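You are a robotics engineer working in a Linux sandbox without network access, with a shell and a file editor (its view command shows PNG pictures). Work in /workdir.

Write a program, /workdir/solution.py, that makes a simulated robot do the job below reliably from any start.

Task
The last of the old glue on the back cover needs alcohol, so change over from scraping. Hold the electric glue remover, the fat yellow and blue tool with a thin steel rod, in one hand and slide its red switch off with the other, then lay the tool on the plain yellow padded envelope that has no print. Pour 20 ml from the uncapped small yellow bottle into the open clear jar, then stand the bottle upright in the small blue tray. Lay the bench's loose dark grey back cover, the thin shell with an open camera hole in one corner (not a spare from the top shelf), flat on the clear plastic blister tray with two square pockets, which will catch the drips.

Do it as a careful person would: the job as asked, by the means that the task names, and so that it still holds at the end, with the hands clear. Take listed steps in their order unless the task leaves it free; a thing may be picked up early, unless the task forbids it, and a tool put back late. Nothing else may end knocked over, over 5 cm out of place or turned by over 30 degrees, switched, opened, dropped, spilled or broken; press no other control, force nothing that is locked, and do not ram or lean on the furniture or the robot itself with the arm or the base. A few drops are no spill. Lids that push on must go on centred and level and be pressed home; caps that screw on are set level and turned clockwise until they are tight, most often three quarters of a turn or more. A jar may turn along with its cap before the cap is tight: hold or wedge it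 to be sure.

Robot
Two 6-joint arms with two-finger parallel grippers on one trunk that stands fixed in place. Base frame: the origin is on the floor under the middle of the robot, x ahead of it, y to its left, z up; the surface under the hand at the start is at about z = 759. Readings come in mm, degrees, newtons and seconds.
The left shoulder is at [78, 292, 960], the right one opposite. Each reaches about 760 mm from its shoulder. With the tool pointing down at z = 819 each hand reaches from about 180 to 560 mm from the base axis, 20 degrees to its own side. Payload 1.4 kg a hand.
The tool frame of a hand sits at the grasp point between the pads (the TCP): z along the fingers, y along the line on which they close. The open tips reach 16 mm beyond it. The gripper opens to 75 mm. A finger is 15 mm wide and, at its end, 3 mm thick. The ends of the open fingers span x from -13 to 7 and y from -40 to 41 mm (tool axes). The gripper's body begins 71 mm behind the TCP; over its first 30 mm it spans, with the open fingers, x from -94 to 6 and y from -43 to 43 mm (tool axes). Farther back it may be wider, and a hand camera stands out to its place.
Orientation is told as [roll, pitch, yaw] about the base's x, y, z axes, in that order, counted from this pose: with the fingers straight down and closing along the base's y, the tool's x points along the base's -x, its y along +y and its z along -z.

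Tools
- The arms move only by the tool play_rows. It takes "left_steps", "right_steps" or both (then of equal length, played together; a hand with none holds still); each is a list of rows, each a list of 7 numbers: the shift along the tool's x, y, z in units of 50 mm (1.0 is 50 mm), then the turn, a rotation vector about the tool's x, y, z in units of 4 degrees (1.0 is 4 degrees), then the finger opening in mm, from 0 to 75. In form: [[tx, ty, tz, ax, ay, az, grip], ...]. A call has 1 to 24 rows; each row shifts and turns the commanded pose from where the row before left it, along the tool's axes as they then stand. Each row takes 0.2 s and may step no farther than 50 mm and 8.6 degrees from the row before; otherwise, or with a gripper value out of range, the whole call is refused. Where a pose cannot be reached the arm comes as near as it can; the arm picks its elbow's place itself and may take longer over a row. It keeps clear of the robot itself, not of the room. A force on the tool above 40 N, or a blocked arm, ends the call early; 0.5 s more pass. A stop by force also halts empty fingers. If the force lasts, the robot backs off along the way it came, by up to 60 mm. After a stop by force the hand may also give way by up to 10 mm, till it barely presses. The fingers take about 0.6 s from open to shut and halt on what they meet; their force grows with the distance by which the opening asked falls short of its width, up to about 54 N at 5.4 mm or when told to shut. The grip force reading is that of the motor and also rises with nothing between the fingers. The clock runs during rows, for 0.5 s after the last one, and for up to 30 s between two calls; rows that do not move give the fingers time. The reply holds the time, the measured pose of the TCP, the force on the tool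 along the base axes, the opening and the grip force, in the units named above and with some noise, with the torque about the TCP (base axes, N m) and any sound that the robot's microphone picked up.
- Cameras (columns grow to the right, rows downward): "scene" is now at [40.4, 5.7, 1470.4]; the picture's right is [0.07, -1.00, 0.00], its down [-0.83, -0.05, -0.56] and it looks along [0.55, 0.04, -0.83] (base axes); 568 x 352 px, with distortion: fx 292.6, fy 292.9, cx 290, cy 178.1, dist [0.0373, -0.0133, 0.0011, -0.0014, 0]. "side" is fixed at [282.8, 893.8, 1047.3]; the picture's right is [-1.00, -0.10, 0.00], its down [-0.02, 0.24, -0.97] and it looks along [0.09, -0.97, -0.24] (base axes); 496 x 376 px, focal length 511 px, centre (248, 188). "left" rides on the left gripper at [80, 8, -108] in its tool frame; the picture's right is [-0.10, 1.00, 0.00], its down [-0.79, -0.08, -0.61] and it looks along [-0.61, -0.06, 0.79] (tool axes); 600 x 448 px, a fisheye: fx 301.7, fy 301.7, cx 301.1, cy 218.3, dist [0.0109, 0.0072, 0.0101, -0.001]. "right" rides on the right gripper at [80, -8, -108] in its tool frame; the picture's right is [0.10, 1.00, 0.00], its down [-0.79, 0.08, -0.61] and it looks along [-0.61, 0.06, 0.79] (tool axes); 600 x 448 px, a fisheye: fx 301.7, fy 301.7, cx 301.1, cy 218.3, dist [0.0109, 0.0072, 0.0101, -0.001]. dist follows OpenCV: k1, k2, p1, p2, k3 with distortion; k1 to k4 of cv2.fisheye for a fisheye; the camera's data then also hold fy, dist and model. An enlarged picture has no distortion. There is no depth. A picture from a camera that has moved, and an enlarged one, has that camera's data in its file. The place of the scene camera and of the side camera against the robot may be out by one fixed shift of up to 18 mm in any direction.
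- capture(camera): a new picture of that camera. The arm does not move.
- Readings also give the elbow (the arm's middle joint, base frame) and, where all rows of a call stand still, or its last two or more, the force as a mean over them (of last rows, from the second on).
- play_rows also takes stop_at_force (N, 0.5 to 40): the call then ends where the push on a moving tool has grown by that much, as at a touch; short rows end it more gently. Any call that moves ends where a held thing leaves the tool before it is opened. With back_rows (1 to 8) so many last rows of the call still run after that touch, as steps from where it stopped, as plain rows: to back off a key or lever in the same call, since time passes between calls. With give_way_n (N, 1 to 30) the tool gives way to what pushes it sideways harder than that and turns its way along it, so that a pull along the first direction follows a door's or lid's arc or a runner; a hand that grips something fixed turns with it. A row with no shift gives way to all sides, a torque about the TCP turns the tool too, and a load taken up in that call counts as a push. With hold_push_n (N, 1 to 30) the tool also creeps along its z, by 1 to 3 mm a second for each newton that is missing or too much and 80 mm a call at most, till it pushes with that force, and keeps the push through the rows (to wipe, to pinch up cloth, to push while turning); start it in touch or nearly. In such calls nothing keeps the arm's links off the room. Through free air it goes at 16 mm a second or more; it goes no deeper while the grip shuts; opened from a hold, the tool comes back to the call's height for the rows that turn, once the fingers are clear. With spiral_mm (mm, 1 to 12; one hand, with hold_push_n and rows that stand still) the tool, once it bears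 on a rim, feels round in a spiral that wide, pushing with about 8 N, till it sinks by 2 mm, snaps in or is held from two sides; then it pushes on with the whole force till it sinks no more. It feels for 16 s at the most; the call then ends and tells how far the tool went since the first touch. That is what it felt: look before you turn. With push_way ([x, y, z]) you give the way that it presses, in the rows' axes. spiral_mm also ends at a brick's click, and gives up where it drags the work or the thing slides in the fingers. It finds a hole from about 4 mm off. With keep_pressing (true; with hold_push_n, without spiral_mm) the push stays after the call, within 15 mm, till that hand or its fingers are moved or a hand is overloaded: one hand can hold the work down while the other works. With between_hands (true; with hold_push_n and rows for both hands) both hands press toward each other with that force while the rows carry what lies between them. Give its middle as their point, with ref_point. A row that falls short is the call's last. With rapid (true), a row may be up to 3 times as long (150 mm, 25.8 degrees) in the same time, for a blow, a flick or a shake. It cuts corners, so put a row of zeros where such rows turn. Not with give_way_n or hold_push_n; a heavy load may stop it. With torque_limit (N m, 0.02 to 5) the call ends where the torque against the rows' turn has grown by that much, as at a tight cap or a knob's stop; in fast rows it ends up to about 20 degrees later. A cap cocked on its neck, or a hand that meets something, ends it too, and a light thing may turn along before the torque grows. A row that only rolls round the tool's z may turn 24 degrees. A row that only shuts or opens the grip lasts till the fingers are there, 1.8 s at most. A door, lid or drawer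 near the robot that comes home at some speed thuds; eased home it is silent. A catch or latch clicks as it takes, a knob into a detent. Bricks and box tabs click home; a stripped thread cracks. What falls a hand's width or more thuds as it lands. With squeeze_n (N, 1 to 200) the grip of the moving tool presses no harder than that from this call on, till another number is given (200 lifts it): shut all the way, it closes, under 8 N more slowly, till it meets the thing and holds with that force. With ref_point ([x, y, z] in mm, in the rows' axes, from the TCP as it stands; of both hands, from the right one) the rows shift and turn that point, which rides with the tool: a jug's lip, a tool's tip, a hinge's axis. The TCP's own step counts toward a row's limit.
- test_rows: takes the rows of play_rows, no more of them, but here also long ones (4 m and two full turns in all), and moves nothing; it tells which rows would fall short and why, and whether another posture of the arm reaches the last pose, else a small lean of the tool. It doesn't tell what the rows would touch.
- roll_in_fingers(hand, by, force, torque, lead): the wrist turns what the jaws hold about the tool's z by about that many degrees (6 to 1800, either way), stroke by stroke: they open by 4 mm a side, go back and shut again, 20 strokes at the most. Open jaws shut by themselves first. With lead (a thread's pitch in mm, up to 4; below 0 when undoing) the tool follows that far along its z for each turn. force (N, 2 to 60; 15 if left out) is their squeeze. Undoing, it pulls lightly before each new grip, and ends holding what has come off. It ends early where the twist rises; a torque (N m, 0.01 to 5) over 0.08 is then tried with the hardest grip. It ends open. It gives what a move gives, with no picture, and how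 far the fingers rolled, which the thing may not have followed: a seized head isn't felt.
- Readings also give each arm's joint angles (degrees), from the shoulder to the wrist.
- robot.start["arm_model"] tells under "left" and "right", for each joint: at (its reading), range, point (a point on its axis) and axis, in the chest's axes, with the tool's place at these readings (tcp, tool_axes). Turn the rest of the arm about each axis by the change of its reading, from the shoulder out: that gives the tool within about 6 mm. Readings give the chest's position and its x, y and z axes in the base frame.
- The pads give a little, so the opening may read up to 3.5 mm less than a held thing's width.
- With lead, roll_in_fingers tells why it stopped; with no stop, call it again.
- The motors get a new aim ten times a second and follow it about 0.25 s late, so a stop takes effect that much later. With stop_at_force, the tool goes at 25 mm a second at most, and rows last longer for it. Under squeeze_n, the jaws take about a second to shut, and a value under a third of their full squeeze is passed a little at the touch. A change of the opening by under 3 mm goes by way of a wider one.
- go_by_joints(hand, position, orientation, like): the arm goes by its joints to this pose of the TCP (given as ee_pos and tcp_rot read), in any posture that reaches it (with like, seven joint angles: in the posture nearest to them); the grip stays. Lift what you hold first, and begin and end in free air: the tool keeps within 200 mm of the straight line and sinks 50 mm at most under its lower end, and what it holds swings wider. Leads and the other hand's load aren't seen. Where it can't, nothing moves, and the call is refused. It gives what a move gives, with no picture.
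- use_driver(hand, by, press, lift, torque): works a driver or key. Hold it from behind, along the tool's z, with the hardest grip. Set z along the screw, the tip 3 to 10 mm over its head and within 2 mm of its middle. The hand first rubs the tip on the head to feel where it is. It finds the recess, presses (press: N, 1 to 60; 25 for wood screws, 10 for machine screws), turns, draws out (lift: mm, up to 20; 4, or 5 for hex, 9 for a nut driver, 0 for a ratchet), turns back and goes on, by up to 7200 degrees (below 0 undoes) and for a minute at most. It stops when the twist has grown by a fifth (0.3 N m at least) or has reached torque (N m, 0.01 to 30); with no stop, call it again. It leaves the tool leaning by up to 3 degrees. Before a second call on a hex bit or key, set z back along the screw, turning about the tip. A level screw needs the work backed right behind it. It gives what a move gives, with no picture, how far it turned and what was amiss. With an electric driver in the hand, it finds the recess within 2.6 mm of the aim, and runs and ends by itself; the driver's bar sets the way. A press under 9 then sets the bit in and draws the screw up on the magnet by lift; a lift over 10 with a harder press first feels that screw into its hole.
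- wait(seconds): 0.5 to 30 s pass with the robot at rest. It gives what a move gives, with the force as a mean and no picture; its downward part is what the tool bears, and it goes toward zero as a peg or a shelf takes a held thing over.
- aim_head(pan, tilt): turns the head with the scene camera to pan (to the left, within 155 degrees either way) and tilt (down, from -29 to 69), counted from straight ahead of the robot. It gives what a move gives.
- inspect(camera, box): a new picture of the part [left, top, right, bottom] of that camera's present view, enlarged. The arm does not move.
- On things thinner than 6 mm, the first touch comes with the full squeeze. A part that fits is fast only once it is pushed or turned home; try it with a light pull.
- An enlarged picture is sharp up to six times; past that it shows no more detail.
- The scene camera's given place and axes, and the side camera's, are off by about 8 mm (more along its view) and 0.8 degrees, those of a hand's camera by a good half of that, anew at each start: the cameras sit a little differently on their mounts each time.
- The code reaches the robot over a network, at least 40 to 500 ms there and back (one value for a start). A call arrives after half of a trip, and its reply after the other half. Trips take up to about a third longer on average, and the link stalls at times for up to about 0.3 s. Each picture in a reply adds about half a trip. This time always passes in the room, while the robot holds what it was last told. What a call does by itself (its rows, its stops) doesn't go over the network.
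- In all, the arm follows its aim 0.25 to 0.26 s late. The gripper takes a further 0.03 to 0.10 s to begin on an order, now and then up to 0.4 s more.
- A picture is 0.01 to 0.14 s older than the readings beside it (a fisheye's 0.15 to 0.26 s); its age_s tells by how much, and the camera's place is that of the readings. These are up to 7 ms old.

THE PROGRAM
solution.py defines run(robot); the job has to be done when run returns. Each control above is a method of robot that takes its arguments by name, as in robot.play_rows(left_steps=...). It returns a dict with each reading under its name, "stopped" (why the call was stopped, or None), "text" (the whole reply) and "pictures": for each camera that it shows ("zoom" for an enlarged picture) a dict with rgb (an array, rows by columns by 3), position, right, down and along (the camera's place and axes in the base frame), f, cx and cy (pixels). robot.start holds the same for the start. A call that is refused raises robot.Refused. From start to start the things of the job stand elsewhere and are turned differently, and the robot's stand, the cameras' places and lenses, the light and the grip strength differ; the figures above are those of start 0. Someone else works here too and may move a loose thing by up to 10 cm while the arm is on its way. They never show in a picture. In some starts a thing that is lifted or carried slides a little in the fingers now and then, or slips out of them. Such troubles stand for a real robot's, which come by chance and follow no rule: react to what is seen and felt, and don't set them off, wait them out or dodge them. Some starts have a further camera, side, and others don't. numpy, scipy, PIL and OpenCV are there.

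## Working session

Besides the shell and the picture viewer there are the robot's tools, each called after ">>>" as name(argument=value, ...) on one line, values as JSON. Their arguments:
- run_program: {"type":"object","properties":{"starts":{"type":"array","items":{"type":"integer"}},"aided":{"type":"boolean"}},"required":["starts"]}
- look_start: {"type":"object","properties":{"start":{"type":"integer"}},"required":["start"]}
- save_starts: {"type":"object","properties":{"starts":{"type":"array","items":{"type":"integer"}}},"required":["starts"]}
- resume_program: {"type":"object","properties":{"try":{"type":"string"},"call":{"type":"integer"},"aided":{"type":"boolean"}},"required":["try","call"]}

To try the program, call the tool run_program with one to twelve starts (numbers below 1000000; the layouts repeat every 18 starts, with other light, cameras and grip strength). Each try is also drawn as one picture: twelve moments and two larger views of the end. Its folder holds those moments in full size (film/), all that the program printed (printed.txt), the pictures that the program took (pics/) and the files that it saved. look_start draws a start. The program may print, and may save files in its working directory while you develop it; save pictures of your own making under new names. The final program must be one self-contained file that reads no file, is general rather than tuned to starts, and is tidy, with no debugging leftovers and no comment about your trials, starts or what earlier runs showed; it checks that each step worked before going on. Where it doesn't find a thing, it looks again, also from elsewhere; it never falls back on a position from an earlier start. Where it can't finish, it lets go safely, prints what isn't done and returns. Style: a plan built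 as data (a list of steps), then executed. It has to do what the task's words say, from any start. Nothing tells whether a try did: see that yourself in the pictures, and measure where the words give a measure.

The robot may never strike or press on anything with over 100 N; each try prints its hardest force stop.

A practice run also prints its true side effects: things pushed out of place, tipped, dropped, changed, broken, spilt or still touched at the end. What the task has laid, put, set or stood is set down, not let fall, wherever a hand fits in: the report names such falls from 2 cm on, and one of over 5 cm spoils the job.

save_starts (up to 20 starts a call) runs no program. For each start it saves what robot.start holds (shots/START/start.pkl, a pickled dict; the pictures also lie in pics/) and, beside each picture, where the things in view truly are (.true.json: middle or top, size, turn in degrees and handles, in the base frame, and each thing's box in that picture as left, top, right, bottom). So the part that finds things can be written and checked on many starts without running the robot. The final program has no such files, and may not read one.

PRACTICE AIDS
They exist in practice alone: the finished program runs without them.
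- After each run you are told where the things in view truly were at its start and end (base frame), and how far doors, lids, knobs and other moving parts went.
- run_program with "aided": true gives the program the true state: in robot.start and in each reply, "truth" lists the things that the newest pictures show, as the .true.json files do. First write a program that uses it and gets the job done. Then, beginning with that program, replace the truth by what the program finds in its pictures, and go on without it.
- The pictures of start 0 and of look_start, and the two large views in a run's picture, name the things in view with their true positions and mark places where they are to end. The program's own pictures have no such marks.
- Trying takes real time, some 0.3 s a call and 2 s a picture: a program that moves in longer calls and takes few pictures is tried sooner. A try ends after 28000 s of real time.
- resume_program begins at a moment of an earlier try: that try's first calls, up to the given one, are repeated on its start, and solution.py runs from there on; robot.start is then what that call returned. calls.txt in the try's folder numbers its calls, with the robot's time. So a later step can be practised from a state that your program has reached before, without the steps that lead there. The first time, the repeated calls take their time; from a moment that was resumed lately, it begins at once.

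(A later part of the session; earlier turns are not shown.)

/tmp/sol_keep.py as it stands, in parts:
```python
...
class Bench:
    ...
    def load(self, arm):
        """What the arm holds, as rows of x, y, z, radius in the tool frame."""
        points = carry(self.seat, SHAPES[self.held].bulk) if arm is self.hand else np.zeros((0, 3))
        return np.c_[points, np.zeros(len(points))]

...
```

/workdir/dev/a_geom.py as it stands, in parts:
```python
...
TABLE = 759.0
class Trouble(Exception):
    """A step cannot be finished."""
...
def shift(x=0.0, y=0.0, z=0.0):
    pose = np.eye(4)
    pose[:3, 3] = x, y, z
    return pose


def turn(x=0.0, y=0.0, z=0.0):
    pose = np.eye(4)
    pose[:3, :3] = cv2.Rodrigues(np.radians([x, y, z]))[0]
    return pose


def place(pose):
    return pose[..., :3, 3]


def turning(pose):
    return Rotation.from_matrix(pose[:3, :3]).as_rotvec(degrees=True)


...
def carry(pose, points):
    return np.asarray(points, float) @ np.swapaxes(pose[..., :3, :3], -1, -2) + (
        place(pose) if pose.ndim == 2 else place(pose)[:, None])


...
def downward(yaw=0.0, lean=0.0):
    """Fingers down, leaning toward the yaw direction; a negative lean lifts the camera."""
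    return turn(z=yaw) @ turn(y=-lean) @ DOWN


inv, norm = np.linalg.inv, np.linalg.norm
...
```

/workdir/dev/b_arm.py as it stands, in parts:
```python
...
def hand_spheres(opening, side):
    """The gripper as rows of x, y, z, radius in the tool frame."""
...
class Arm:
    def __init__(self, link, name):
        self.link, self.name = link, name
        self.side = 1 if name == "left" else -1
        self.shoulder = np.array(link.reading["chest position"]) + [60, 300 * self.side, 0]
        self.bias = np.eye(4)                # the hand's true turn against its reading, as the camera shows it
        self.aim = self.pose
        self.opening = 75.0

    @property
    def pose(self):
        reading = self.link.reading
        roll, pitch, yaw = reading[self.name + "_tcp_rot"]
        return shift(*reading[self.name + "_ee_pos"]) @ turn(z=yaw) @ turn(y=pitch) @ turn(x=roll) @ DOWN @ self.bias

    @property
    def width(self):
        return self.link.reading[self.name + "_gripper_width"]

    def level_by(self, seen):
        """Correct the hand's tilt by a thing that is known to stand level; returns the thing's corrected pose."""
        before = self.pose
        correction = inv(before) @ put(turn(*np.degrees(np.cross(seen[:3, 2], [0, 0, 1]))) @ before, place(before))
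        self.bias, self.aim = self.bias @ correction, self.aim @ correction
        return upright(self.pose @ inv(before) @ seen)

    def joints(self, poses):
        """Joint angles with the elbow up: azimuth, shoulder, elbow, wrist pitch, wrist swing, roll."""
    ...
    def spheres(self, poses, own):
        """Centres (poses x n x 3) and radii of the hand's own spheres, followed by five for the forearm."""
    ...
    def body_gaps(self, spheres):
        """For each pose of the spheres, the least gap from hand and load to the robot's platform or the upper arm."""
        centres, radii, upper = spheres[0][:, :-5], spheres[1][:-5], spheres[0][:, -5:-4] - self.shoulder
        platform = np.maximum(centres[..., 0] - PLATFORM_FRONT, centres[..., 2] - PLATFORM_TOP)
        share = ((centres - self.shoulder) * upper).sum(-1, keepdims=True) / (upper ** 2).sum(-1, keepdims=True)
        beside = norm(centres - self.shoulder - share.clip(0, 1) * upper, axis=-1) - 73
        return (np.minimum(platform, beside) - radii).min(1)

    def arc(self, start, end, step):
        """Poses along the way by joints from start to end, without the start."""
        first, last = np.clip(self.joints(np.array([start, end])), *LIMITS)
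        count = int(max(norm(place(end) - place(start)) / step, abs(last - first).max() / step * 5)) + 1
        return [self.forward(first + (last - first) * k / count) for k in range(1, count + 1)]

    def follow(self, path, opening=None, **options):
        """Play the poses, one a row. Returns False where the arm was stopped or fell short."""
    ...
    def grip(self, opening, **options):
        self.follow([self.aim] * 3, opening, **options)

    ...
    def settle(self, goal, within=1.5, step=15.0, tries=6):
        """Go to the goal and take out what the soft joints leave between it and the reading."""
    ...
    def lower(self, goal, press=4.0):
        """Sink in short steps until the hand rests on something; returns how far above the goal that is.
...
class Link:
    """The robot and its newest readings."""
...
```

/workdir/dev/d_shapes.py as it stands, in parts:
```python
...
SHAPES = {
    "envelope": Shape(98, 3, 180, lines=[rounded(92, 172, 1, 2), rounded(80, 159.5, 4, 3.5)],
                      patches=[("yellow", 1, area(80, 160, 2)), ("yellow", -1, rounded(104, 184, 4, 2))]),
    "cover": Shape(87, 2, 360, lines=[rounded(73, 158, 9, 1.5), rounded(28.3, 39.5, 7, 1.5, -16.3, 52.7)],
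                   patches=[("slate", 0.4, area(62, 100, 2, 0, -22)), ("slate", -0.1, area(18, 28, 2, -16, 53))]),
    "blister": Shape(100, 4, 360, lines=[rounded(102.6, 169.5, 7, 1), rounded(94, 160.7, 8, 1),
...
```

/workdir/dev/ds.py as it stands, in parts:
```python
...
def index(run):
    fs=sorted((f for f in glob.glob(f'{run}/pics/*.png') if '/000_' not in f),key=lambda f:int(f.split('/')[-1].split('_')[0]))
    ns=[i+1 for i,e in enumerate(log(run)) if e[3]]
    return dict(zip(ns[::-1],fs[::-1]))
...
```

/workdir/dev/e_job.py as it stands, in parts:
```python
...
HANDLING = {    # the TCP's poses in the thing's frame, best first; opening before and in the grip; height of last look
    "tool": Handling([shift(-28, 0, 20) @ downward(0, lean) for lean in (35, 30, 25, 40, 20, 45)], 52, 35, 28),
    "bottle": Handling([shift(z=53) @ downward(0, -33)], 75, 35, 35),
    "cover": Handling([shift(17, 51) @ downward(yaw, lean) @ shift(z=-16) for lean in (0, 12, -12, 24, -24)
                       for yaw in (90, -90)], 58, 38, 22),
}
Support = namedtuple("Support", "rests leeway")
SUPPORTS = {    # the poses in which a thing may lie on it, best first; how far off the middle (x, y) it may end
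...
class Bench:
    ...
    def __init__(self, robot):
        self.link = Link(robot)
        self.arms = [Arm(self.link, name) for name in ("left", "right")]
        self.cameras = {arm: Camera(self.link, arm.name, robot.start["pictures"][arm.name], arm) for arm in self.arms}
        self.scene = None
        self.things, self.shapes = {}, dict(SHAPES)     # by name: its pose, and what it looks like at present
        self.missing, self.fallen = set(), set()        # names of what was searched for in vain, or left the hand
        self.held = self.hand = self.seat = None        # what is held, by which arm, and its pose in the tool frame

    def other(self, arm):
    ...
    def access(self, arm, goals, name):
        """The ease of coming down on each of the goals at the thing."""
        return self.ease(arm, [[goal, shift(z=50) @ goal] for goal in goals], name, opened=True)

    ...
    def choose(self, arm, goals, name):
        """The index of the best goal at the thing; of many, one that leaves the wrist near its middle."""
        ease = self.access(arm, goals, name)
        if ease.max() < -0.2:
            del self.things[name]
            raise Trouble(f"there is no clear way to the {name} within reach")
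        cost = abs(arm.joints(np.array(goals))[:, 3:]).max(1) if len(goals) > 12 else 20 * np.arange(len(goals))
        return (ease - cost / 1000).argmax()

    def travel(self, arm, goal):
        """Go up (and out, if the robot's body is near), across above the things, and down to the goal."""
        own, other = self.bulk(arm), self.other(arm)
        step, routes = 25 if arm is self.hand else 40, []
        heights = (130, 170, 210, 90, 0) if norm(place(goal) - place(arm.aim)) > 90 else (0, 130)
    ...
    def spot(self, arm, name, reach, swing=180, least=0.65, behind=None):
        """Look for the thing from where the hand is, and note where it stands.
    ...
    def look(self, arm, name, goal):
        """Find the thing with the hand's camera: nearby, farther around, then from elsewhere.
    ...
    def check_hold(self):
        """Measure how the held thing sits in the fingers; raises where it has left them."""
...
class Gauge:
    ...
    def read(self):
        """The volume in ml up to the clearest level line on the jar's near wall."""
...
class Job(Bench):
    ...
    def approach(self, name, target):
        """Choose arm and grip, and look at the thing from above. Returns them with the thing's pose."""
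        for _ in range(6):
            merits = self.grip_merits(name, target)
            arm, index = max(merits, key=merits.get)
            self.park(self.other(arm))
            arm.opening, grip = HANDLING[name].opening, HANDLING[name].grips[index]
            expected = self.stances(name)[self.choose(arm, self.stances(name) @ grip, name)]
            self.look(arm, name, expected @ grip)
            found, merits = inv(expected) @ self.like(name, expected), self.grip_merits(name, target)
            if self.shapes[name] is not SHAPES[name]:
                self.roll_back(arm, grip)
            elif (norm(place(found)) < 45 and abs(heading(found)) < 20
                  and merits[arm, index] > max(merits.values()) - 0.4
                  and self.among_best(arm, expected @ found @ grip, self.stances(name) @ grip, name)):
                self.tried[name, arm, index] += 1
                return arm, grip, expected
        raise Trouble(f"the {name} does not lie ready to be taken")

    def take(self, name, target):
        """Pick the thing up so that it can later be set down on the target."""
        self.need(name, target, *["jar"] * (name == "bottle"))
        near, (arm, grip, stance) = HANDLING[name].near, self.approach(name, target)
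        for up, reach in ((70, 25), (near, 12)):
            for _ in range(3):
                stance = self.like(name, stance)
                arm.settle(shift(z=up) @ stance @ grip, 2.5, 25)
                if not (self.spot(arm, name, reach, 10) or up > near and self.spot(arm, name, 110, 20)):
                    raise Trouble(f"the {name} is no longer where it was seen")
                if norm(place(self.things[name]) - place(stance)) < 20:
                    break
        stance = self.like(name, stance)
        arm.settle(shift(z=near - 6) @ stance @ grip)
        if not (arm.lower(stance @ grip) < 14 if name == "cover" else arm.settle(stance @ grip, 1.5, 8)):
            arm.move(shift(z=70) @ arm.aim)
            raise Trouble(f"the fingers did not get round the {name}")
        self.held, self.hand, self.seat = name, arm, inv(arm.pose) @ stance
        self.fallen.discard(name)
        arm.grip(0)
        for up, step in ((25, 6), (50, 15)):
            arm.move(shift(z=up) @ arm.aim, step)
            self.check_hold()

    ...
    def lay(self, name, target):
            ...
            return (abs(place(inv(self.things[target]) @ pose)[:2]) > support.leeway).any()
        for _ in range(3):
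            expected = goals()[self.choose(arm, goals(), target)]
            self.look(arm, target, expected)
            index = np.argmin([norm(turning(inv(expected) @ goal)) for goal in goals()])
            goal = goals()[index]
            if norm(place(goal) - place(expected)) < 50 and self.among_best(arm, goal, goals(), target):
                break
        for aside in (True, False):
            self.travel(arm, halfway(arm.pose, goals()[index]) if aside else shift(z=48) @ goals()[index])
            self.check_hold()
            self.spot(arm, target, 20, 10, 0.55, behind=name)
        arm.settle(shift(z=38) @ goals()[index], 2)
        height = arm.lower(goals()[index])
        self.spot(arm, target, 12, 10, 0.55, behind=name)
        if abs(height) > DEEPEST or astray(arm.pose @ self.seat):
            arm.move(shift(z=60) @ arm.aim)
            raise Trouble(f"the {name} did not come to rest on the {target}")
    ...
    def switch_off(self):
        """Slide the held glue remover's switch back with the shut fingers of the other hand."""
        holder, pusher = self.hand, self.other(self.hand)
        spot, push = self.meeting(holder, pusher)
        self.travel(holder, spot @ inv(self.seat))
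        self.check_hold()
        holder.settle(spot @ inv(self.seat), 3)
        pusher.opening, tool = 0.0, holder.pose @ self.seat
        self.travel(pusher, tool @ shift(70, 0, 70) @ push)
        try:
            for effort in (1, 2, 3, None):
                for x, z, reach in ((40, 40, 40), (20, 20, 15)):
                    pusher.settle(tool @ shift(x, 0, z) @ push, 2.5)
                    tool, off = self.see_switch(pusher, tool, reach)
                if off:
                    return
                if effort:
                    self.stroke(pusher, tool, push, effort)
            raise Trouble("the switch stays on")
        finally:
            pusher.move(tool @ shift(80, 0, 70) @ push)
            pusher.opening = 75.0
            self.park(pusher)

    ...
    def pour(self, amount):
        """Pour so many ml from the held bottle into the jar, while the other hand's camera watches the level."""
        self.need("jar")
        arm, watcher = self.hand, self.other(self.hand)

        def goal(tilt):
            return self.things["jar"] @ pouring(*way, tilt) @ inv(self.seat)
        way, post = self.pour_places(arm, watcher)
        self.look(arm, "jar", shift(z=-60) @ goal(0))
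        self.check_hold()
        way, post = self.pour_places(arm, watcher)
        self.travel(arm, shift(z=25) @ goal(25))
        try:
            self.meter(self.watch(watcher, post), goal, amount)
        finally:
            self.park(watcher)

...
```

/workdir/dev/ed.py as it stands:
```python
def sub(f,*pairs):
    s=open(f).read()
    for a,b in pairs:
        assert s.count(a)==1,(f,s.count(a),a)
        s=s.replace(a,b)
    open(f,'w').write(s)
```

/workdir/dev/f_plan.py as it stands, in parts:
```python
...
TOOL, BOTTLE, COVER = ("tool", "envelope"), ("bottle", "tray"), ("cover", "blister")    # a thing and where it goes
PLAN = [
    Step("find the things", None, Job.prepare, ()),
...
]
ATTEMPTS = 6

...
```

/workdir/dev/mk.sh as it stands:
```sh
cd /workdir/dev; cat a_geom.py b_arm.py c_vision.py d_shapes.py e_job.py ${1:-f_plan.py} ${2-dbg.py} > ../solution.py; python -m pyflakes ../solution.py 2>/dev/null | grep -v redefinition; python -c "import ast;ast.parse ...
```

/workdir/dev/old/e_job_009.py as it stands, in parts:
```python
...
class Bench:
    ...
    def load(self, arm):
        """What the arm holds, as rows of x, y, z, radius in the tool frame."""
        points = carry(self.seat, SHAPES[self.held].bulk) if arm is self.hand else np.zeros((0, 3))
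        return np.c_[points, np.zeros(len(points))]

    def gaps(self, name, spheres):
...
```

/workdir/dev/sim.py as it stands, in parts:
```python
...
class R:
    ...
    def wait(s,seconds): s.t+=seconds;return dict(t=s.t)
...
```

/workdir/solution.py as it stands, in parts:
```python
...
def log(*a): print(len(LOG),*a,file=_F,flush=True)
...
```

View /tmp/m.png

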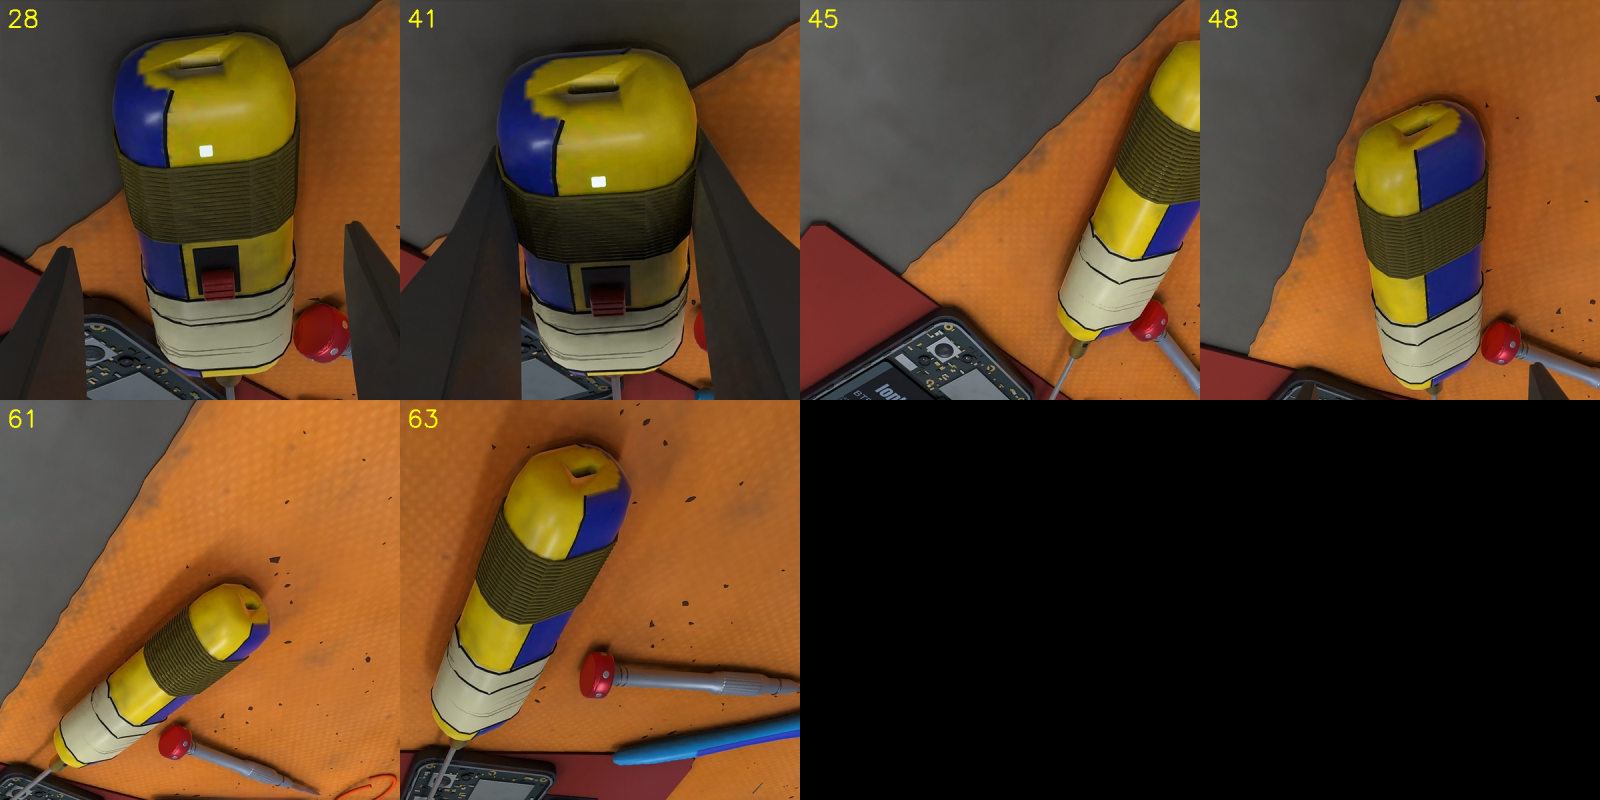

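```bash
cd /workdir/dev; cat > mkslip.py <<'E'
import pickle,sys
run,a,b,sq=sys.argv[1],int(sys.argv[2]),int(sys.argv[3]),float(sys.argv[4])
L=pickle.load(open('/workdir/runs/%s/log.pkl'%run,'rb'))
calls=[(c,arg) for c,arg,*_ in L[a:b] if c=='play_rows']
open('/workdir/solution.py','w').write('''CALLS=%r
def run(robot):
    for i,(c,a) in enumerate(CALLS):
        if i==0:a=dict(a,squeeze_n=%r)
        r=robot.play_rows(**a);print(r['t'],r['left_ee_pos'],r['left_gripper_width'],r['left_finger_force'],r['stopped'],[l for l in r['text'].split('\\n') if l.split(':')[0] not in r or l.startswith('sound')])
    robot.wait(seconds=2);robot.capture(camera='left')
'''%(calls,sq))
E
python mkslip.py 017_start57 38 42 15; cut -c1-200 ../solution.py
```

```text
CALLS=[('play_rows', {'left_steps': [[9.968293243851346e-17, -2.4791023751886888e-15, -1.4492308283914028e-16, -2.484143248519014e-16, -4.465006412502949e-16, -2.3519216113752765e-16, 0.0], [9.9682932
def run(robot):
    for i,(c,a) in enumerate(CALLS):
        if i==0:a=dict(a,squeeze_n=15.0)
        r=robot.play_rows(**a);print(r['t'],r['left_ee_pos'],r['left_gripper_width'],r['left_finger_force'],r['stopped'],[l for l in r['text'].split('\n') if l.split(':')[0] not in r or l.startswith('
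    robot.wait(seconds=2);robot.capture(camera='left')
```

>>> resume_program(try="017_start57", call=38)

```text
start 57: the program ran to its end; ended at 82 s after 5 calls; force stops 0; side effects: none; picture: runs/018_start57/film.png
truly, at the start (base frame, mm): electric glue remover middle [583.0, 179.0, 772.0], turned -38.0 degrees; glue remover switch middle [582.0, 179.0, 787.0], slid to 6.0 (shut 0.0, open 6.0); wide padded envelope middle [347.0, 313.0, 761.0], turned 78.0 degrees; yellow needle bottle middle [428.0, -133.0, 806.0], turned 128.0 degrees; alcohol jar middle [360.0, 147.0, 791.0], turned 82.0 degrees; screw tray middle [389.0, 3.0, 765.0], turned -169.0 degrees; phone back cover middle [303.0, -103.0, 760.0], turned 72.0 degrees; two-pocket blister tray middle [478.0, -288.0, 761.0], turned -91.0 degrees; charging cable middle [586.0, -347.0, 763.0]; replacement screen middle [658.0, -207.0, 761.0], turned -29.0 degrees; clamping rubber band middle [695.0, -295.0, 766.0]; rubber-banded phone middle [695.0, -295.0, 766.0], turned -24.0 degrees; charging plug middle [596.0, -49.0, 767.0], turned -9.0 degrees; charging board middle [652.0, -95.0, 761.0], turned -94.0 degrees; glue tube cap middle [730.0, -430.0, 773.0], turned -90.0 degrees; needle cap middle [500.0, 450.0, 783.0], turned -90.0 degrees
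truly, at the end (base frame, mm): electric glue remover middle [565.0, 187.0, 772.0], turned -39.0 degrees; glue remover switch middle [564.0, 188.0, 787.0], slid to 6.0 (shut 0.0, open 6.0); wide padded envelope middle [347.0, 313.0, 761.0], turned 78.0 degrees; yellow needle bottle middle [428.0, -133.0, 806.0], turned 128.0 degrees; alcohol jar middle [360.0, 147.0, 791.0], turned 82.0 degrees; screw tray middle [389.0, 3.0, 765.0], turned -169.0 degrees; phone back cover middle [303.0, -103.0, 760.0], turned 72.0 degrees; two-pocket blister tray middle [478.0, -288.0, 761.0], turned -91.0 degrees; glue remover rod middle [625.0, 138.0, 773.0], turned to 490407.2 degrees (shut 0.0, open 360.0); screwdriver swivel middle [642.0, 169.0, 768.0], turned to 0.0 degrees (shut 0.0, open 360.0); red-capped screwdriver middle [704.0, 174.0, 765.0], turned -176.0 degrees; opened phone middle [611.0, 48.0, 766.0], turned -9.0 degrees; camera bezel middle [675.0, 79.0, 764.0], turned -10.0 degrees; red silicone mat top [688.0, 25.0, 762.0], turned -90.0 degrees; cleaning toothbrush middle [764.0, 162.0, 766.0], turned 21.0 degrees; orange rubber band middle [796.0, 191.0, 762.0]
truly, parts that move: glue remover switch slides from 0 (shut) to 6 (open) mm: 6 at the start, 6 to 6 on the way, 6 at the end; screwdriver swivel turns from 0 (shut) to 360 (open) degrees: 0 at the start, 0 to 0 on the way, 0 at the end; glue remover rod turns from 0 (shut) to 360 (open) degrees: 280675 at the start, 280675 to 490407 on the way, 490407 at the end
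75.4 [564.0, 201.9, 783.1] 35.7 9.3 None []
77.1 [556.3, 203.8, 788.2] 35.3 15.1 None []
78.5 [558.6, 202.3, 840.6] 35.6 0.1 None []
```

```bash
cd /workdir/dev; python mkslip.py 016_start42 31 35 15; grep -l "not in the hand" ../runs/*/printed.txt | xargs grep "not in the hand" | cut -c1-90
```

```text
../runs/007_start7/printed.txt:30 take the tool is not in the hand
../runs/009_start22/printed.txt:30 take the tool is not in the hand
../runs/009_start9/printed.txt:37 take the tool is not in the hand
../runs/010_start23/printed.txt:256 take the cover is not in the hand
../runs/010_start23/printed.txt:274 take the cover is not in the hand
../runs/010_start23/printed.txt:293 take the cover is not in the hand
../runs/010_start23/printed.txt:312 take the cover is not in the hand
../runs/010_start23/printed.txt:325 take the cover is not in the hand
../runs/010_start23/printed.txt:Not done: lay the back cover on the blister tray (the cove
../runs/010_start9/printed.txt:29 take the tool is not in the hand
../runs/014_start40/printed.txt:286 take the cover is not in the hand
../runs/015_start2/printed.txt:35 take the tool is not in the hand
../runs/015_start3/printed.txt:36 take the tool is not in the hand
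../runs/015_start6/printed.txt:34 take the tool is not in the hand
../runs/015_start8/printed.txt:33 take the tool is not in the hand
../runs/016_start42/printed.txt:36 take the tool is not in the hand
../runs/017_start57/printed.txt:43 take the tool is not in the hand
```

>>> resume_program(try="016_start42", call=31)

```text
start 42: the program ran to its end; ended at 92 s after 5 calls; force stops 0; side effects: none; picture: runs/019_start42/film.png
truly, at the start (base frame, mm): electric glue remover middle [533.0, 229.0, 772.0], turned -38.0 degrees; glue remover switch middle [532.0, 229.0, 787.0], slid to 6.0 (shut 0.0, open 6.0); wide padded envelope middle [271.0, 395.0, 761.0], turned 140.0 degrees; yellow needle bottle middle [411.0, 56.0, 806.0], turned -106.0 degrees; alcohol jar middle [381.0, 168.0, 791.0], turned -165.0 degrees; screw tray middle [276.0, 153.0, 765.0], turned 55.0 degrees; phone back cover middle [264.0, -231.0, 760.0], turned -29.0 degrees; two-pocket blister tray middle [405.0, -169.0, 763.0], turned 166.0 degrees; charging cable middle [535.0, -299.0, 764.0]; clamping rubber band middle [645.0, -245.0, 766.0]; rubber-banded phone middle [645.0, -245.0, 766.0], turned -24.0 degrees; replacement screen middle [608.0, -157.0, 761.0], turned -29.0 degrees; glue tube cap middle [680.0, -380.0, 773.0], turned -90.0 degrees; charging board middle [602.0, -45.0, 761.0], turned -94.0 degrees; needle cap middle [450.0, 500.0, 783.0], turned -90.0 degrees; charging plug middle [546.0, 1.0, 767.0], turned -9.0 degrees
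truly, at the end (base frame, mm): electric glue remover middle [527.0, 237.0, 772.0], turned -35.0 degrees; glue remover switch middle [526.0, 237.0, 787.0], slid to 6.0 (shut 0.0, open 6.0); wide padded envelope middle [271.0, 395.0, 761.0], turned 140.0 degrees; yellow needle bottle middle [411.0, 56.0, 806.0], turned -106.0 degrees; alcohol jar middle [381.0, 168.0, 791.0], turned -165.0 degrees; screw tray middle [276.0, 153.0, 765.0], turned 55.0 degrees; phone back cover middle [264.0, -231.0, 760.0], turned -29.0 degrees; two-pocket blister tray middle [405.0, -169.0, 763.0], turned 166.0 degrees; screwdriver swivel middle [592.0, 219.0, 768.0], turned to 0.0 degrees (shut 0.0, open 360.0); glue remover rod middle [590.0, 193.0, 773.0], turned to 547631.5 degrees (shut 0.0, open 360.0); red-capped screwdriver middle [654.0, 224.0, 765.0], turned -176.0 degrees; opened phone middle [561.0, 98.0, 766.0], turned -9.0 degrees; camera bezel middle [625.0, 129.0, 764.0], turned -10.0 degrees; red silicone mat top [638.0, 75.0, 762.0], turned -90.0 degrees; cleaning toothbrush middle [714.0, 212.0, 766.0], turned 21.0 degrees; orange rubber band middle [746.0, 241.0, 762.0]
truly, parts that move: glue remover switch slides from 0 (shut) to 6 (open) mm: 6 at the start, 6 to 6 on the way, 6 at the end; screwdriver swivel turns from 0 (shut) to 360 (open) degrees: 0 at the start, 0 to 0 on the way, 0 at the end; glue remover rod turns from 0 (shut) to 360 (open) degrees: 285636 at the start, 285636 to 547632 on the way, 547632 at the end
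84.5 [515.1, 243.9, 784.2] 35.3 16.9 None []
86.3 [507.8, 244.3, 795.6] 35.3 16.3 None []
88.7 [513.0, 243.9, 850.2] 16.2 0.1 stopped in row 4 (left hand): the held thing left the tool; the commanded pose is now the measured one []
```

```bash
cd /workdir/dev; cat > m_reach.py <<'E'


def run(robot):
    link = Link(robot); arm = Arm(link, "right")
    arm.follow(arm.arc(arm.aim, shift(300,-280,900)@downward(60,-10), 40))
    for i in (9, 5, 1):
        g = HANDLING["cover"].grips[i]; out = []
        for x in (250, 240, 230, 220, 210):
            goal = shift(x, -224, TABLE) @ turn(z=169) @ g
            rows, aim = [], arm.aim
            for pose in [shift(40, 0, 60) @ goal, shift(z=60) @ goal, shift(z=30) @ goal, goal]:
                step, aim = inv(aim) @ pose, pose
                rows.append([*map(float, place(step) / 50), *map(float, turning(step) / 4), 58.0])
            r = robot.test_rows(right_steps=rows)
            print(i, x, 'model %.0f' % arm.body_gaps(arm.spheres(goal[None], hand_spheres(58, -1)))[0], r["text"][:170].replace("\n", " "))
E
sh mk.sh m_reach.py ""
```

```text
(no output)
```

>>> resume_program(try="017_start59", call=2)

```text
start 59: the program ran to its end; ended at 11 s after 16 calls; force stops 0; side effects: none; picture: runs/020_start59/film.png
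truly, at the start (base frame, mm): electric glue remover middle [533.0, 179.0, 772.0], turned -38.0 degrees; glue remover switch middle [532.0, 179.0, 787.0], slid to 6.0 (shut 0.0, open 6.0); wide padded envelope middle [410.0, 338.0, 761.0], turned -59.0 degrees; yellow needle bottle middle [325.0, -120.0, 806.0], turned -22.0 degrees; alcohol jar middle [389.0, -3.0, 791.0], turned 6.0 degrees; screw tray middle [281.0, 7.0, 765.0], turned 104.0 degrees; phone back cover middle [256.0, -235.0, 760.0], turned 169.0 degrees; two-pocket blister tray middle [400.0, -277.0, 761.0], turned 168.0 degrees; charging cable middle [535.0, -351.0, 762.0]; replacement screen middle [608.0, -207.0, 761.0], turned -29.0 degrees; clamping rubber band middle [645.0, -295.0, 766.0]; rubber-banded phone middle [645.0, -295.0, 766.0], turned -24.0 degrees; charging plug middle [546.0, -49.0, 767.0], turned -9.0 degrees; glue tube cap middle [680.0, -430.0, 773.0], turned -90.0 degrees; glue tube middle [690.0, -167.0, 772.0], turned -66.0 degrees; SIM tray middle [641.0, -66.0, 763.0], turned -103.0 degrees
truly, at the end (base frame, mm): electric glue remover middle [533.0, 179.0, 772.0], turned -38.0 degrees; wide padded envelope middle [410.0, 338.0, 761.0], turned -59.0 degrees; yellow needle bottle middle [325.0, -120.0, 806.0], turned -22.0 degrees; alcohol jar middle [389.0, -3.0, 791.0], turned 6.0 degrees; screw tray middle [281.0, 7.0, 765.0], turned 104.0 degrees; phone back cover middle [256.0, -235.0, 760.0], turned 169.0 degrees; two-pocket blister tray middle [400.0, -277.0, 761.0], turned 168.0 degrees; charging cable middle [535.0, -351.0, 762.0]; needle cap middle [450.0, 450.0, 783.0], turned -90.0 degrees; jar lid middle [450.0, 550.0, 765.0], turned -90.0 degrees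; replacement screen middle [608.0, -207.0, 761.0], turned -29.0 degrees; charging plug middle [546.0, -49.0, 767.0], turned -9.0 degrees; clamping rubber band middle [645.0, -295.0, 766.0]; rubber-banded phone middle [645.0, -295.0, 766.0], turned -24.0 degrees; SIM tray middle [641.0, -66.0, 763.0], turned -103.0 degrees; glue tube cap middle [680.0, -430.0, 773.0], turned -90.0 degrees
truly, parts that move: glue remover switch slides from 0 (shut) to 6 (open) mm: 6 at the start, 6 to 6 on the way, 6 at the end
30.0 mm and 0.0 degrees; no clear posture reaches the last pose from here; it 
9 230 model -18 right hand would fall short: row 2, 3, 4 (row 2: the arm would meet the robot's body; short by 10.0 mm and 0.0 degrees; no clear posture reaches the last pose from here; 
9 220 model -28 right hand would fall short: row 2, 3, 4 (row 2: the arm would meet the robot's body; short by 19.0 mm and 0.0 degrees; no clear posture reaches the last pose from here)
9 210 model -38 right hand would fall short: row 2, 3, 4 (row 2: the arm would meet the robot's body; short by 30.0 mm and 0.0 degrees; no clear posture reaches the last pose from here)
5 250 model -1 right hand would fall short: row 3, 4 (row 3: the arm would meet the robot's body; short by 5.0 mm and 0.0 degrees; no clear posture reaches the last pose from here; it d
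5 240 model -11 right hand would fall short: row 3, 4 (row 3: the arm would meet the robot's body; short by 30.0 mm and 0.0 degrees; no clear posture reaches the last pose from here; it 
5 230 model -21 right hand would fall short: row 2, 3, 4 (row 2: the arm would meet the robot's body; short by 10.0 mm and 0.0 degrees; no clear posture reaches the last pose from here)
5 220 model -31 right hand would fall short: row 2, 3, 4 (row 2: the arm would meet the robot's body; short by 21.0 mm and 0.0 degrees; no clear posture reaches the last pose from here)
5 210 model -41 right hand would fall short: row 2, 3, 4 (row 2: the arm would meet the robot's body; short by 31.0 mm and 0.0 degrees; no clear posture reaches the last pose from here)
1 250 model -4 right hand would fall short: row 3, 4 (row 3: the arm would meet the robot's body; short by 12.0 mm and 0.0 degrees; no clear posture reaches the last pose from here; it 
1 240 model -14 right hand would fall short: row 3, 4 (row 3: the arm would meet the robot's body; short by 30.0 mm and 0.0 degrees; no clear posture reaches the last pose from here; it 
1 230 model -24 right hand would fall short: row 2, 3, 4 (row 2: the arm would meet the robot's body; short by 13.0 mm and 0.0 degrees; no clear posture reaches the last pose from here)
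1 220 model -34 right hand would fall short: row 2, 3, 4 (row 2: the arm would meet the robot's body; short by 23.0 mm and 0.0 degrees; no clear posture reaches the last pose from here)
1 210 model -42 right hand would fall short: row 2, 3, 4 (row 2: the arm would meet the robot's body; short by 32.0 mm and 0.0 degrees; no clear posture reaches the last pose from here)
```

```bash
cd /workdir/dev; cp e_job.py e_job_v17.py; cp b_arm.py b_arm_v17.py; grep -n "HANDLING\|Handling" e_job.py f_plan.py dbg.py sim*.py 2>/dev/null | cut -c1-170; cat simall.sh; ls sim*
```

```text
e_job.py:7:Handling = namedtuple("Handling", "grips opening width near")
e_job.py:8:HANDLING = {    # the TCP's poses in the thing's frame, best first; opening before and in the grip; height of last look
e_job.py:9:    "tool": Handling([shift(-28, 0, 20) @ downward(0, lean) for lean in (35, 30, 25, 40, 20, 45)], 52, 35, 28),
e_job.py:10:    "bottle": Handling([shift(z=53) @ downward(0, -33)], 75, 35, 35),
e_job.py:11:    "cover": Handling([shift(17, 51) @ downward(yaw, lean) @ shift(z=-16) for lean in (0, 12, -12, 24, -24)
e_job.py:69:        points, handling = carry(self.seat, SHAPES[self.held].bulk), HANDLING[self.held]
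e_job.py:254:        if abs(arm.width - HANDLING[name].width) > 12:
e_job.py:331:        for index, grip in enumerate(HANDLING[name].grips):
e_job.py:344:            arm.opening, grip = HANDLING[name].opening, HANDLING[name].grips[index]
e_job.py:360:        near, (arm, grip, stance) = HANDLING[name].near, self.approach(name, target)
e_job.py:434:        arm.grip(HANDLING[name].opening)
sim.py:19:Arm.width=property(lambda a:HANDLING[J.held].width if J.hand is a else a.opening)
(python sim.py $1 $2 0 1 2 3 4 5 6 7 8 > /tmp/a.txt & python sim.py $1 $2 9 10 11 12 13 14 15 16 17 >/tmp/b.txt; wait); cat /tmp/a.txt /tmp/b.txt | sed 's/ [0-9]*s / /; s/ arms=25//; s/ low=50//; s/ hands=0/ /; s/ post=.*slack[0-9-]*)//; s/ tilt=-[23][0-9]//'
sim.py
simall.sh
```

```bash
cd /workdir/dev; python - <<'E'
from ed import sub
s=open('e_job.py').read()
a=s.index('Handling = namedtuple');b=s.index('Support = namedtuple')
s=s[:a]+'''GENTLE, FIRM = 15, 200      # squeeze in N; a round thing that slips from a firm grip is shot away
Grip = namedtuple("Grip", "pose width opening squeeze near flaw")
GRIPS = {   # the TCP's pose in the thing's frame, width held, opening before, squeeze, height of the last look, demerit
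    "tool": [Grip(shift(-28, 0, 20) @ downward(0, lean), 35, 52, GENTLE, 28, rank / 40)
             for rank, lean in enumerate((35, 30, 25, 40, 20, 45))],
    "bottle": [Grip(shift(z=53) @ downward(0, -33), 35, 75, GENTLE, 35, 0)],
    "cover": [Grip(shift(x, 51) @ downward(yaw, lean) @ shift(z=-16), width, width + 20, FIRM, 22,
                   flaw + abs(lean) / 150)      # across the strip on either side of the camera hole
              for x, width, flaw in ((17, 38, 0), (-33.5, 6, 0.5)) for lean in (0, 12, -12, 24, -24)
              for yaw in (90, -90)],
}
'''+s[b:]
open('e_job.py','w').write(s)
sub('e_job.py',
("""        self.held = self.hand = self.seat = None        # what is held, by which arm, and its pose in the tool frame
""","""        self.held = self.hand = None                    # what is held, and by which arm
        self.grip = self.seat = None                    # how it is held, and its pose in the tool frame
"""),
("""        points, handling = carry(self.seat, SHAPES[self.held].bulk), HANDLING[self.held]
        hand = hand_spheres(handling.opening if opened else handling.width, arm.side)
""","""        points = carry(self.seat, SHAPES[self.held].bulk)
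        hand = hand_spheres(self.grip.opening if opened else self.grip.width, arm.side)
"""),
("""        if abs(arm.width - HANDLING[name].width) > 12:
""","""        if not 0.4 * self.grip.width < arm.width < self.grip.width + 12 or arm.squeeze < GENTLE / 3:
"""),
("""        ease = self.access(arm, goals, name)
        if ease.max() < -0.2:
            del self.things[name]
            raise Trouble(f"there is no clear way to the {name} within reach")
        cost = abs(arm.joints(np.array(goals))[:, 3:]).max(1) if len(goals) > 12 else 20 * np.arange(len(goals))
        return (ease - cost / 1000).argmax()
""","""        cost = abs(arm.joints(np.array(goals))[:, 3:]).max(1) if len(goals) > 12 else 20 * np.arange(len(goals))
        return (self.access(arm, goals, name) - cost / 1000).argmax()

    def check_way(self, arm, goal, name):
        if self.access(arm, [goal], name)[0] < -0.2:
            raise Trouble(f"there is no clear way to the {name} within reach")
"""),
("""        for index, grip in enumerate(HANDLING[name].grips):
            for arm in self.arms:
                ease = [np.mean([self.ease(arm, np.array(ways) @ grip @ turn(y=nod), name) for nod in (-7, 0, 7)], 0)
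                        .max() for ways in uses]
                merits[arm, index] = min(ease) + sum(ease) / 4 - index / 40 - 0.3 * self.tried[name, arm, index]
""","""        for (index, grip), arm in product(enumerate(GRIPS[name]), self.arms):
            ease = [np.mean([self.ease(arm, np.array(ways) @ grip.pose @ turn(y=nod), name) for nod in (-7, 0, 7)], 0)
                    .max() for ways in uses]
            merits[arm, index] = min(ease) + sum(ease) / 4 - grip.flaw - 0.3 * self.tried[name, arm, index]
"""),
("""            arm.opening, grip = HANDLING[name].opening, HANDLING[name].grips[index]
""","""            arm.opening, grip = GRIPS[name][index].opening, GRIPS[name][index].pose
"""),
("""                return arm, grip, expected
""","""                self.check_way(arm, expected @ found @ grip, name)
                return arm, GRIPS[name][index], expected
"""),
("""        near, (arm, grip, stance) = HANDLING[name].near, self.approach(name, target)
        for up, reach in ((70, 25), (near, 12)):
""","""        arm, grip, stance = self.approach(name, target)
        for up, reach in ((70, 25), (grip.near, 12)):
"""),
("""                arm.settle(shift(z=up) @ stance @ grip, 2.5, 25)
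                if not (self.spot(arm, name, reach, 10) or up > near and self.spot(arm, name, 110, 20)):
""","""                arm.settle(shift(z=up) @ stance @ grip.pose, 2.5, 25)
                if not (self.spot(arm, name, reach, 10) or up > grip.near and self.spot(arm, name, 110, 20)):
"""),
("""        arm.settle(shift(z=near - 6) @ stance @ grip)
        if not (arm.lower(stance @ grip) < 14 if name == "cover" else arm.settle(stance @ grip, 1.5, 8)):
""","""        arm.settle(shift(z=grip.near - 6) @ stance @ grip.pose)
        if not (arm.lower(stance @ grip.pose) < 14 if name == "cover" else arm.settle(stance @ grip.pose, 1.5, 8)):
"""),
("""        self.held, self.hand, self.seat = name, arm, inv(arm.pose) @ stance
""","""        self.held, self.hand, self.grip, self.seat = name, arm, grip, inv(arm.pose) @ stance
"""),
("""        arm.grip(0)
        for up, step in ((25, 6), (50, 15)):
""","""        arm.grip(0, squeeze_n=grip.squeeze)
        for up, step in ((25, 6), (50, 15)):
"""),
("""        for aside in (True, False):
""","""        self.check_way(arm, goal, target)
        for aside in (True, False):
"""),
("""        arm.grip(HANDLING[name].opening)
""","""        arm.grip(self.grip.opening)
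"""),
("""        self.travel(holder, spot @ inv(self.seat))
        self.check_hold()
""","""        self.travel(holder, spot @ inv(self.seat))
        holder.grip(0, squeeze_n=FIRM)
        self.check_hold()
"""),
("""        self.look(arm, "jar", shift(z=-60) @ goal(0))
        self.check_hold()
""","""        self.look(arm, "jar", shift(z=-60) @ goal(0))
        arm.grip(0, squeeze_n=FIRM)
        self.check_hold()
"""),
)
sub('b_arm.py',("""    def level_by(self, seen):""","""    @property
    def squeeze(self):
        return self.link.reading[self.name + "_finger_force"]

    def level_by(self, seen):"""))
sub('sim.py',("HANDLING[J.held].width if J.hand is a else a.opening)","J.grip.width if J.hand is a else a.opening);Arm.squeeze=property(lambda a:50)"))
E
awk 'length>120' *_*.py | head -3 | cut -c1-50; awk 'length>120' e_job.py; cat sim.py | cut -c1-220 | head -60
```

```text
    LOG.append((control,a,{k:v for k,v in r.items(
    extra=[l for l in r['text'].split('\n') if l.s
    log('   mv',a.name[0],[f.function for f in _i.
"""kinematic dry run with perfect perception: python sim.py [jitter seed]"""
import sys,pickle,json,glob,inspect as _i
from vt import *
exec(open('e_job.py').read()+open('f_plan.py').read())
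class R:
    class Refused(Exception):pass
    def wait(s,seconds): s.t+=seconds;return dict(t=s.t)
def job(s):
    r=R();r.t=0;r.start=pickle.load(open(f'../shots/{s}/start.pkl','rb'));j=Job(r);T={}
    for f in glob.glob(f'../shots/{s}/pics/*.true.json'):
        for t in json.load(open(f))['things']:T[t['name']]=t
    for k,n in NAMES.items():
        if n in T:j.things[k]=shift(*T[n]['centre'][:2],TABLE)@turn(z=T[n]['yaw'])
    j.things['cap']=shift(-83,271)@j.things['tool'];j.all=T
    for a in j.arms:a.true=a.aim
    return j
_pose=Arm.pose.fget
Arm.pose=property(lambda a:getattr(a,'true',None) if hasattr(a,'true') else _pose(a))
Arm.width=property(lambda a:J.grip.width if J.hand is a else a.opening);Arm.squeeze=property(lambda a:50)
def note(k,v,who):
    if k not in W or v<W[k][0]:W[k]=(v,who)
def follow(a,path,opening=None,**o):
    if opening is not None:a.opening=float(opening)
    path=[p for b,c in zip([a.aim,*path],path) for p in straight(b,c,15,4)];P=np.array(path)
    st=[f.function for f in _i.stack(0)[1:8]];step=next((f for f in st if f in('take','lay','switch_off','pour','prepare','clear_away')),'?')
    who=step+':'+str(J.held)+':'+'/'.join(f for f in st[:st.index(step)] if f not in('move',))[:22] if step!='?' else '?'
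    S=a.spheres(P,J.bulk(a))
    b=J.other(a);note('slack',a.slack(P[-1:]).min() if 'park' not in st else 99,who);W['rows']=(W.get('rows',(0,))[0]+len(P),'')
    if 'stroke' not in st and not(step=='switch_off' and 'settle' in st):note('arms',gaps_between(S,b.spheres(b.pose[None],J.bulk(b))).min(),who)
    for n in OBSTACLES:
        if n!=J.held and n in J.things and not(n==CUR[0] and ('settle' in st or 'let_go' in st or 'grip' in st)) and not(n=='tray' and CUR[0]=='bottle' and step=='lay'):note('room',J.gaps(n,S).min(),who+'>'+n)
    note('body',a.body_gaps(S).min(),who)
    if 'travel' in st:note('low',(S[0][...,2]-S[1]).min()-TABLE,who)
    if J.held=='bottle' and J.hand is a and 'meter' not in st:note('tilt',-np.degrees(np.arccos((P@J.seat)[:,2,2].min().clip(max=1))),who)
    a.aim=a.true=path[-1]
    if 'meter' in st: J.link.reading['t']+=2;J.vol=max(getattr(J,'vol',0),2.2*(np.degrees(np.arccos((a.true@J.seat)[2,2].clip(max=1)))-78))
    return True
Arm.follow=follow
def lower(a,g,press=4):a.move(g);return 0
Arm.lower=lower
Job.prepare=lambda j:j.park(*j.arms);PLAN[0]=PLAN[0]._replace(action=lambda j:prepare(j))
def prepare(j):j.park(*j.arms)
def spot(j,arm,name,*a,**k):
    s=j.cameras[arm].share_seen(arm.pose[None],j.outline(name),j.blockers(arm))[0];f=_i.stack(0)[1].function
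    if f in('look','meter','take'):note('seen',100*s,f+':'+name)
    if name=='blister' and J.held:W['bl']=(0,W.get('bl',(0,''))[1]+'%.0f '%(100*s))
    return True
Job.spot=spot;Job.check_hold=lambda j:None
def see(j,p,t,r):j.n=getattr(j,'n',0)+1;return t,j.n>5
Job.see_switch=see;Job.lamp_lit=lambda *a:False
class G:
    level=26.5
    def read(s):J.link.reading['t']+=.5;return 60+getattr(J,'vol',0)
def watch(j,w,post):
    j.travel(w,post);W['post']=(norm(place(post@j.cameras[w].seat)-place(j.things['jar'])),'slack%.0f'%w.slack(post[None])[0]);return G()
Job.watch=watch
_take=Job.take
_choose=Job.choose
def choose(j,arm,goals,name):
    p=j.things[name]
```

```bash
cd /workdir/dev; timeout 500 sh simall.sh 0 0 2>&1 | grep -v "^Done: 20" | cut -c1-120; sed 's/^PLAN = \[/PLAN = ALL = [/; s/^ATTEMPTS = 6/ATTEMPTS = 3\nPLAN = [ALL[0], *ALL[-2:]]\nGRIPS["cover"] = GRIPS["cover"][10:]/' f_plan.py > m_strip.py; sh mk.sh m_strip.py
```

```text
0 slack=9 room=17 body=30 seen=78 (llr) bl=0(100 72 30 36 )
1 slack=13 room=17 body=22 seen=19(look:jar) (llr) bl=0(90 47 17 37 )
2 slack=8 room=17 body=19 seen=69 (llr) bl=0(93 47 19 41 )
3 slack=7 room=17 body=17 seen=67 (lrr) bl=0(100 47 24 30 )
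4 slack=8 room=17 body=36 seen=69 (llr) bl=0(93 49 19 40 )
5 slack=8 room=17 body=5(take:None:lower) seen=66 (llr) bl=0(100 65 23 30 )
6 slack=9 room=17 body=9 seen=69 (llr) bl=0(100 43 19 41 )
7 slack=9 arms=24(pour:bottle:travel/park) room=10(take:None:settle>jar) body=16 seen=69 (llr) bl=0(93 49 19 41 )
8 slack=8 room=18 body=25 seen=0(look:jar) (llr) bl=0(100 72 27 36 )
9 slack=8 room=17 body=23 seen=69 (llr) bl=0(96 60 13 41 )
10 slack=9 room=17 body=21 seen=69 (llr) bl=0(92 47 19 41 )
11 slack=11 room=18 body=9 seen=59 (lrr) bl=0(93 54 11 29 )
12 slack=6 room=17 body=33 seen=69 (llr) bl=0(93 47 19 41 )
13 slack=9 room=17 body=34 seen=38(look:jar) (llr) bl=0(99 60 10 29 )
14 slack=9 room=6(take:None:settle>jar) body=51 seen=0(look:jar) (llr) bl=0(100 46 12 40 )
15 slack=10 room=15(take:bottle:grip>tray) body=19 seen=69 (lrr) bl=0(92 47 19 41 )
16 slack=9 room=17 body=19 seen=6(look:jar) (llr) bl=0(100 47 11 41 )
17 slack=6 room=17 body=19 seen=0(look:jar) (llr) bl=0(100 71 27 35 )
```

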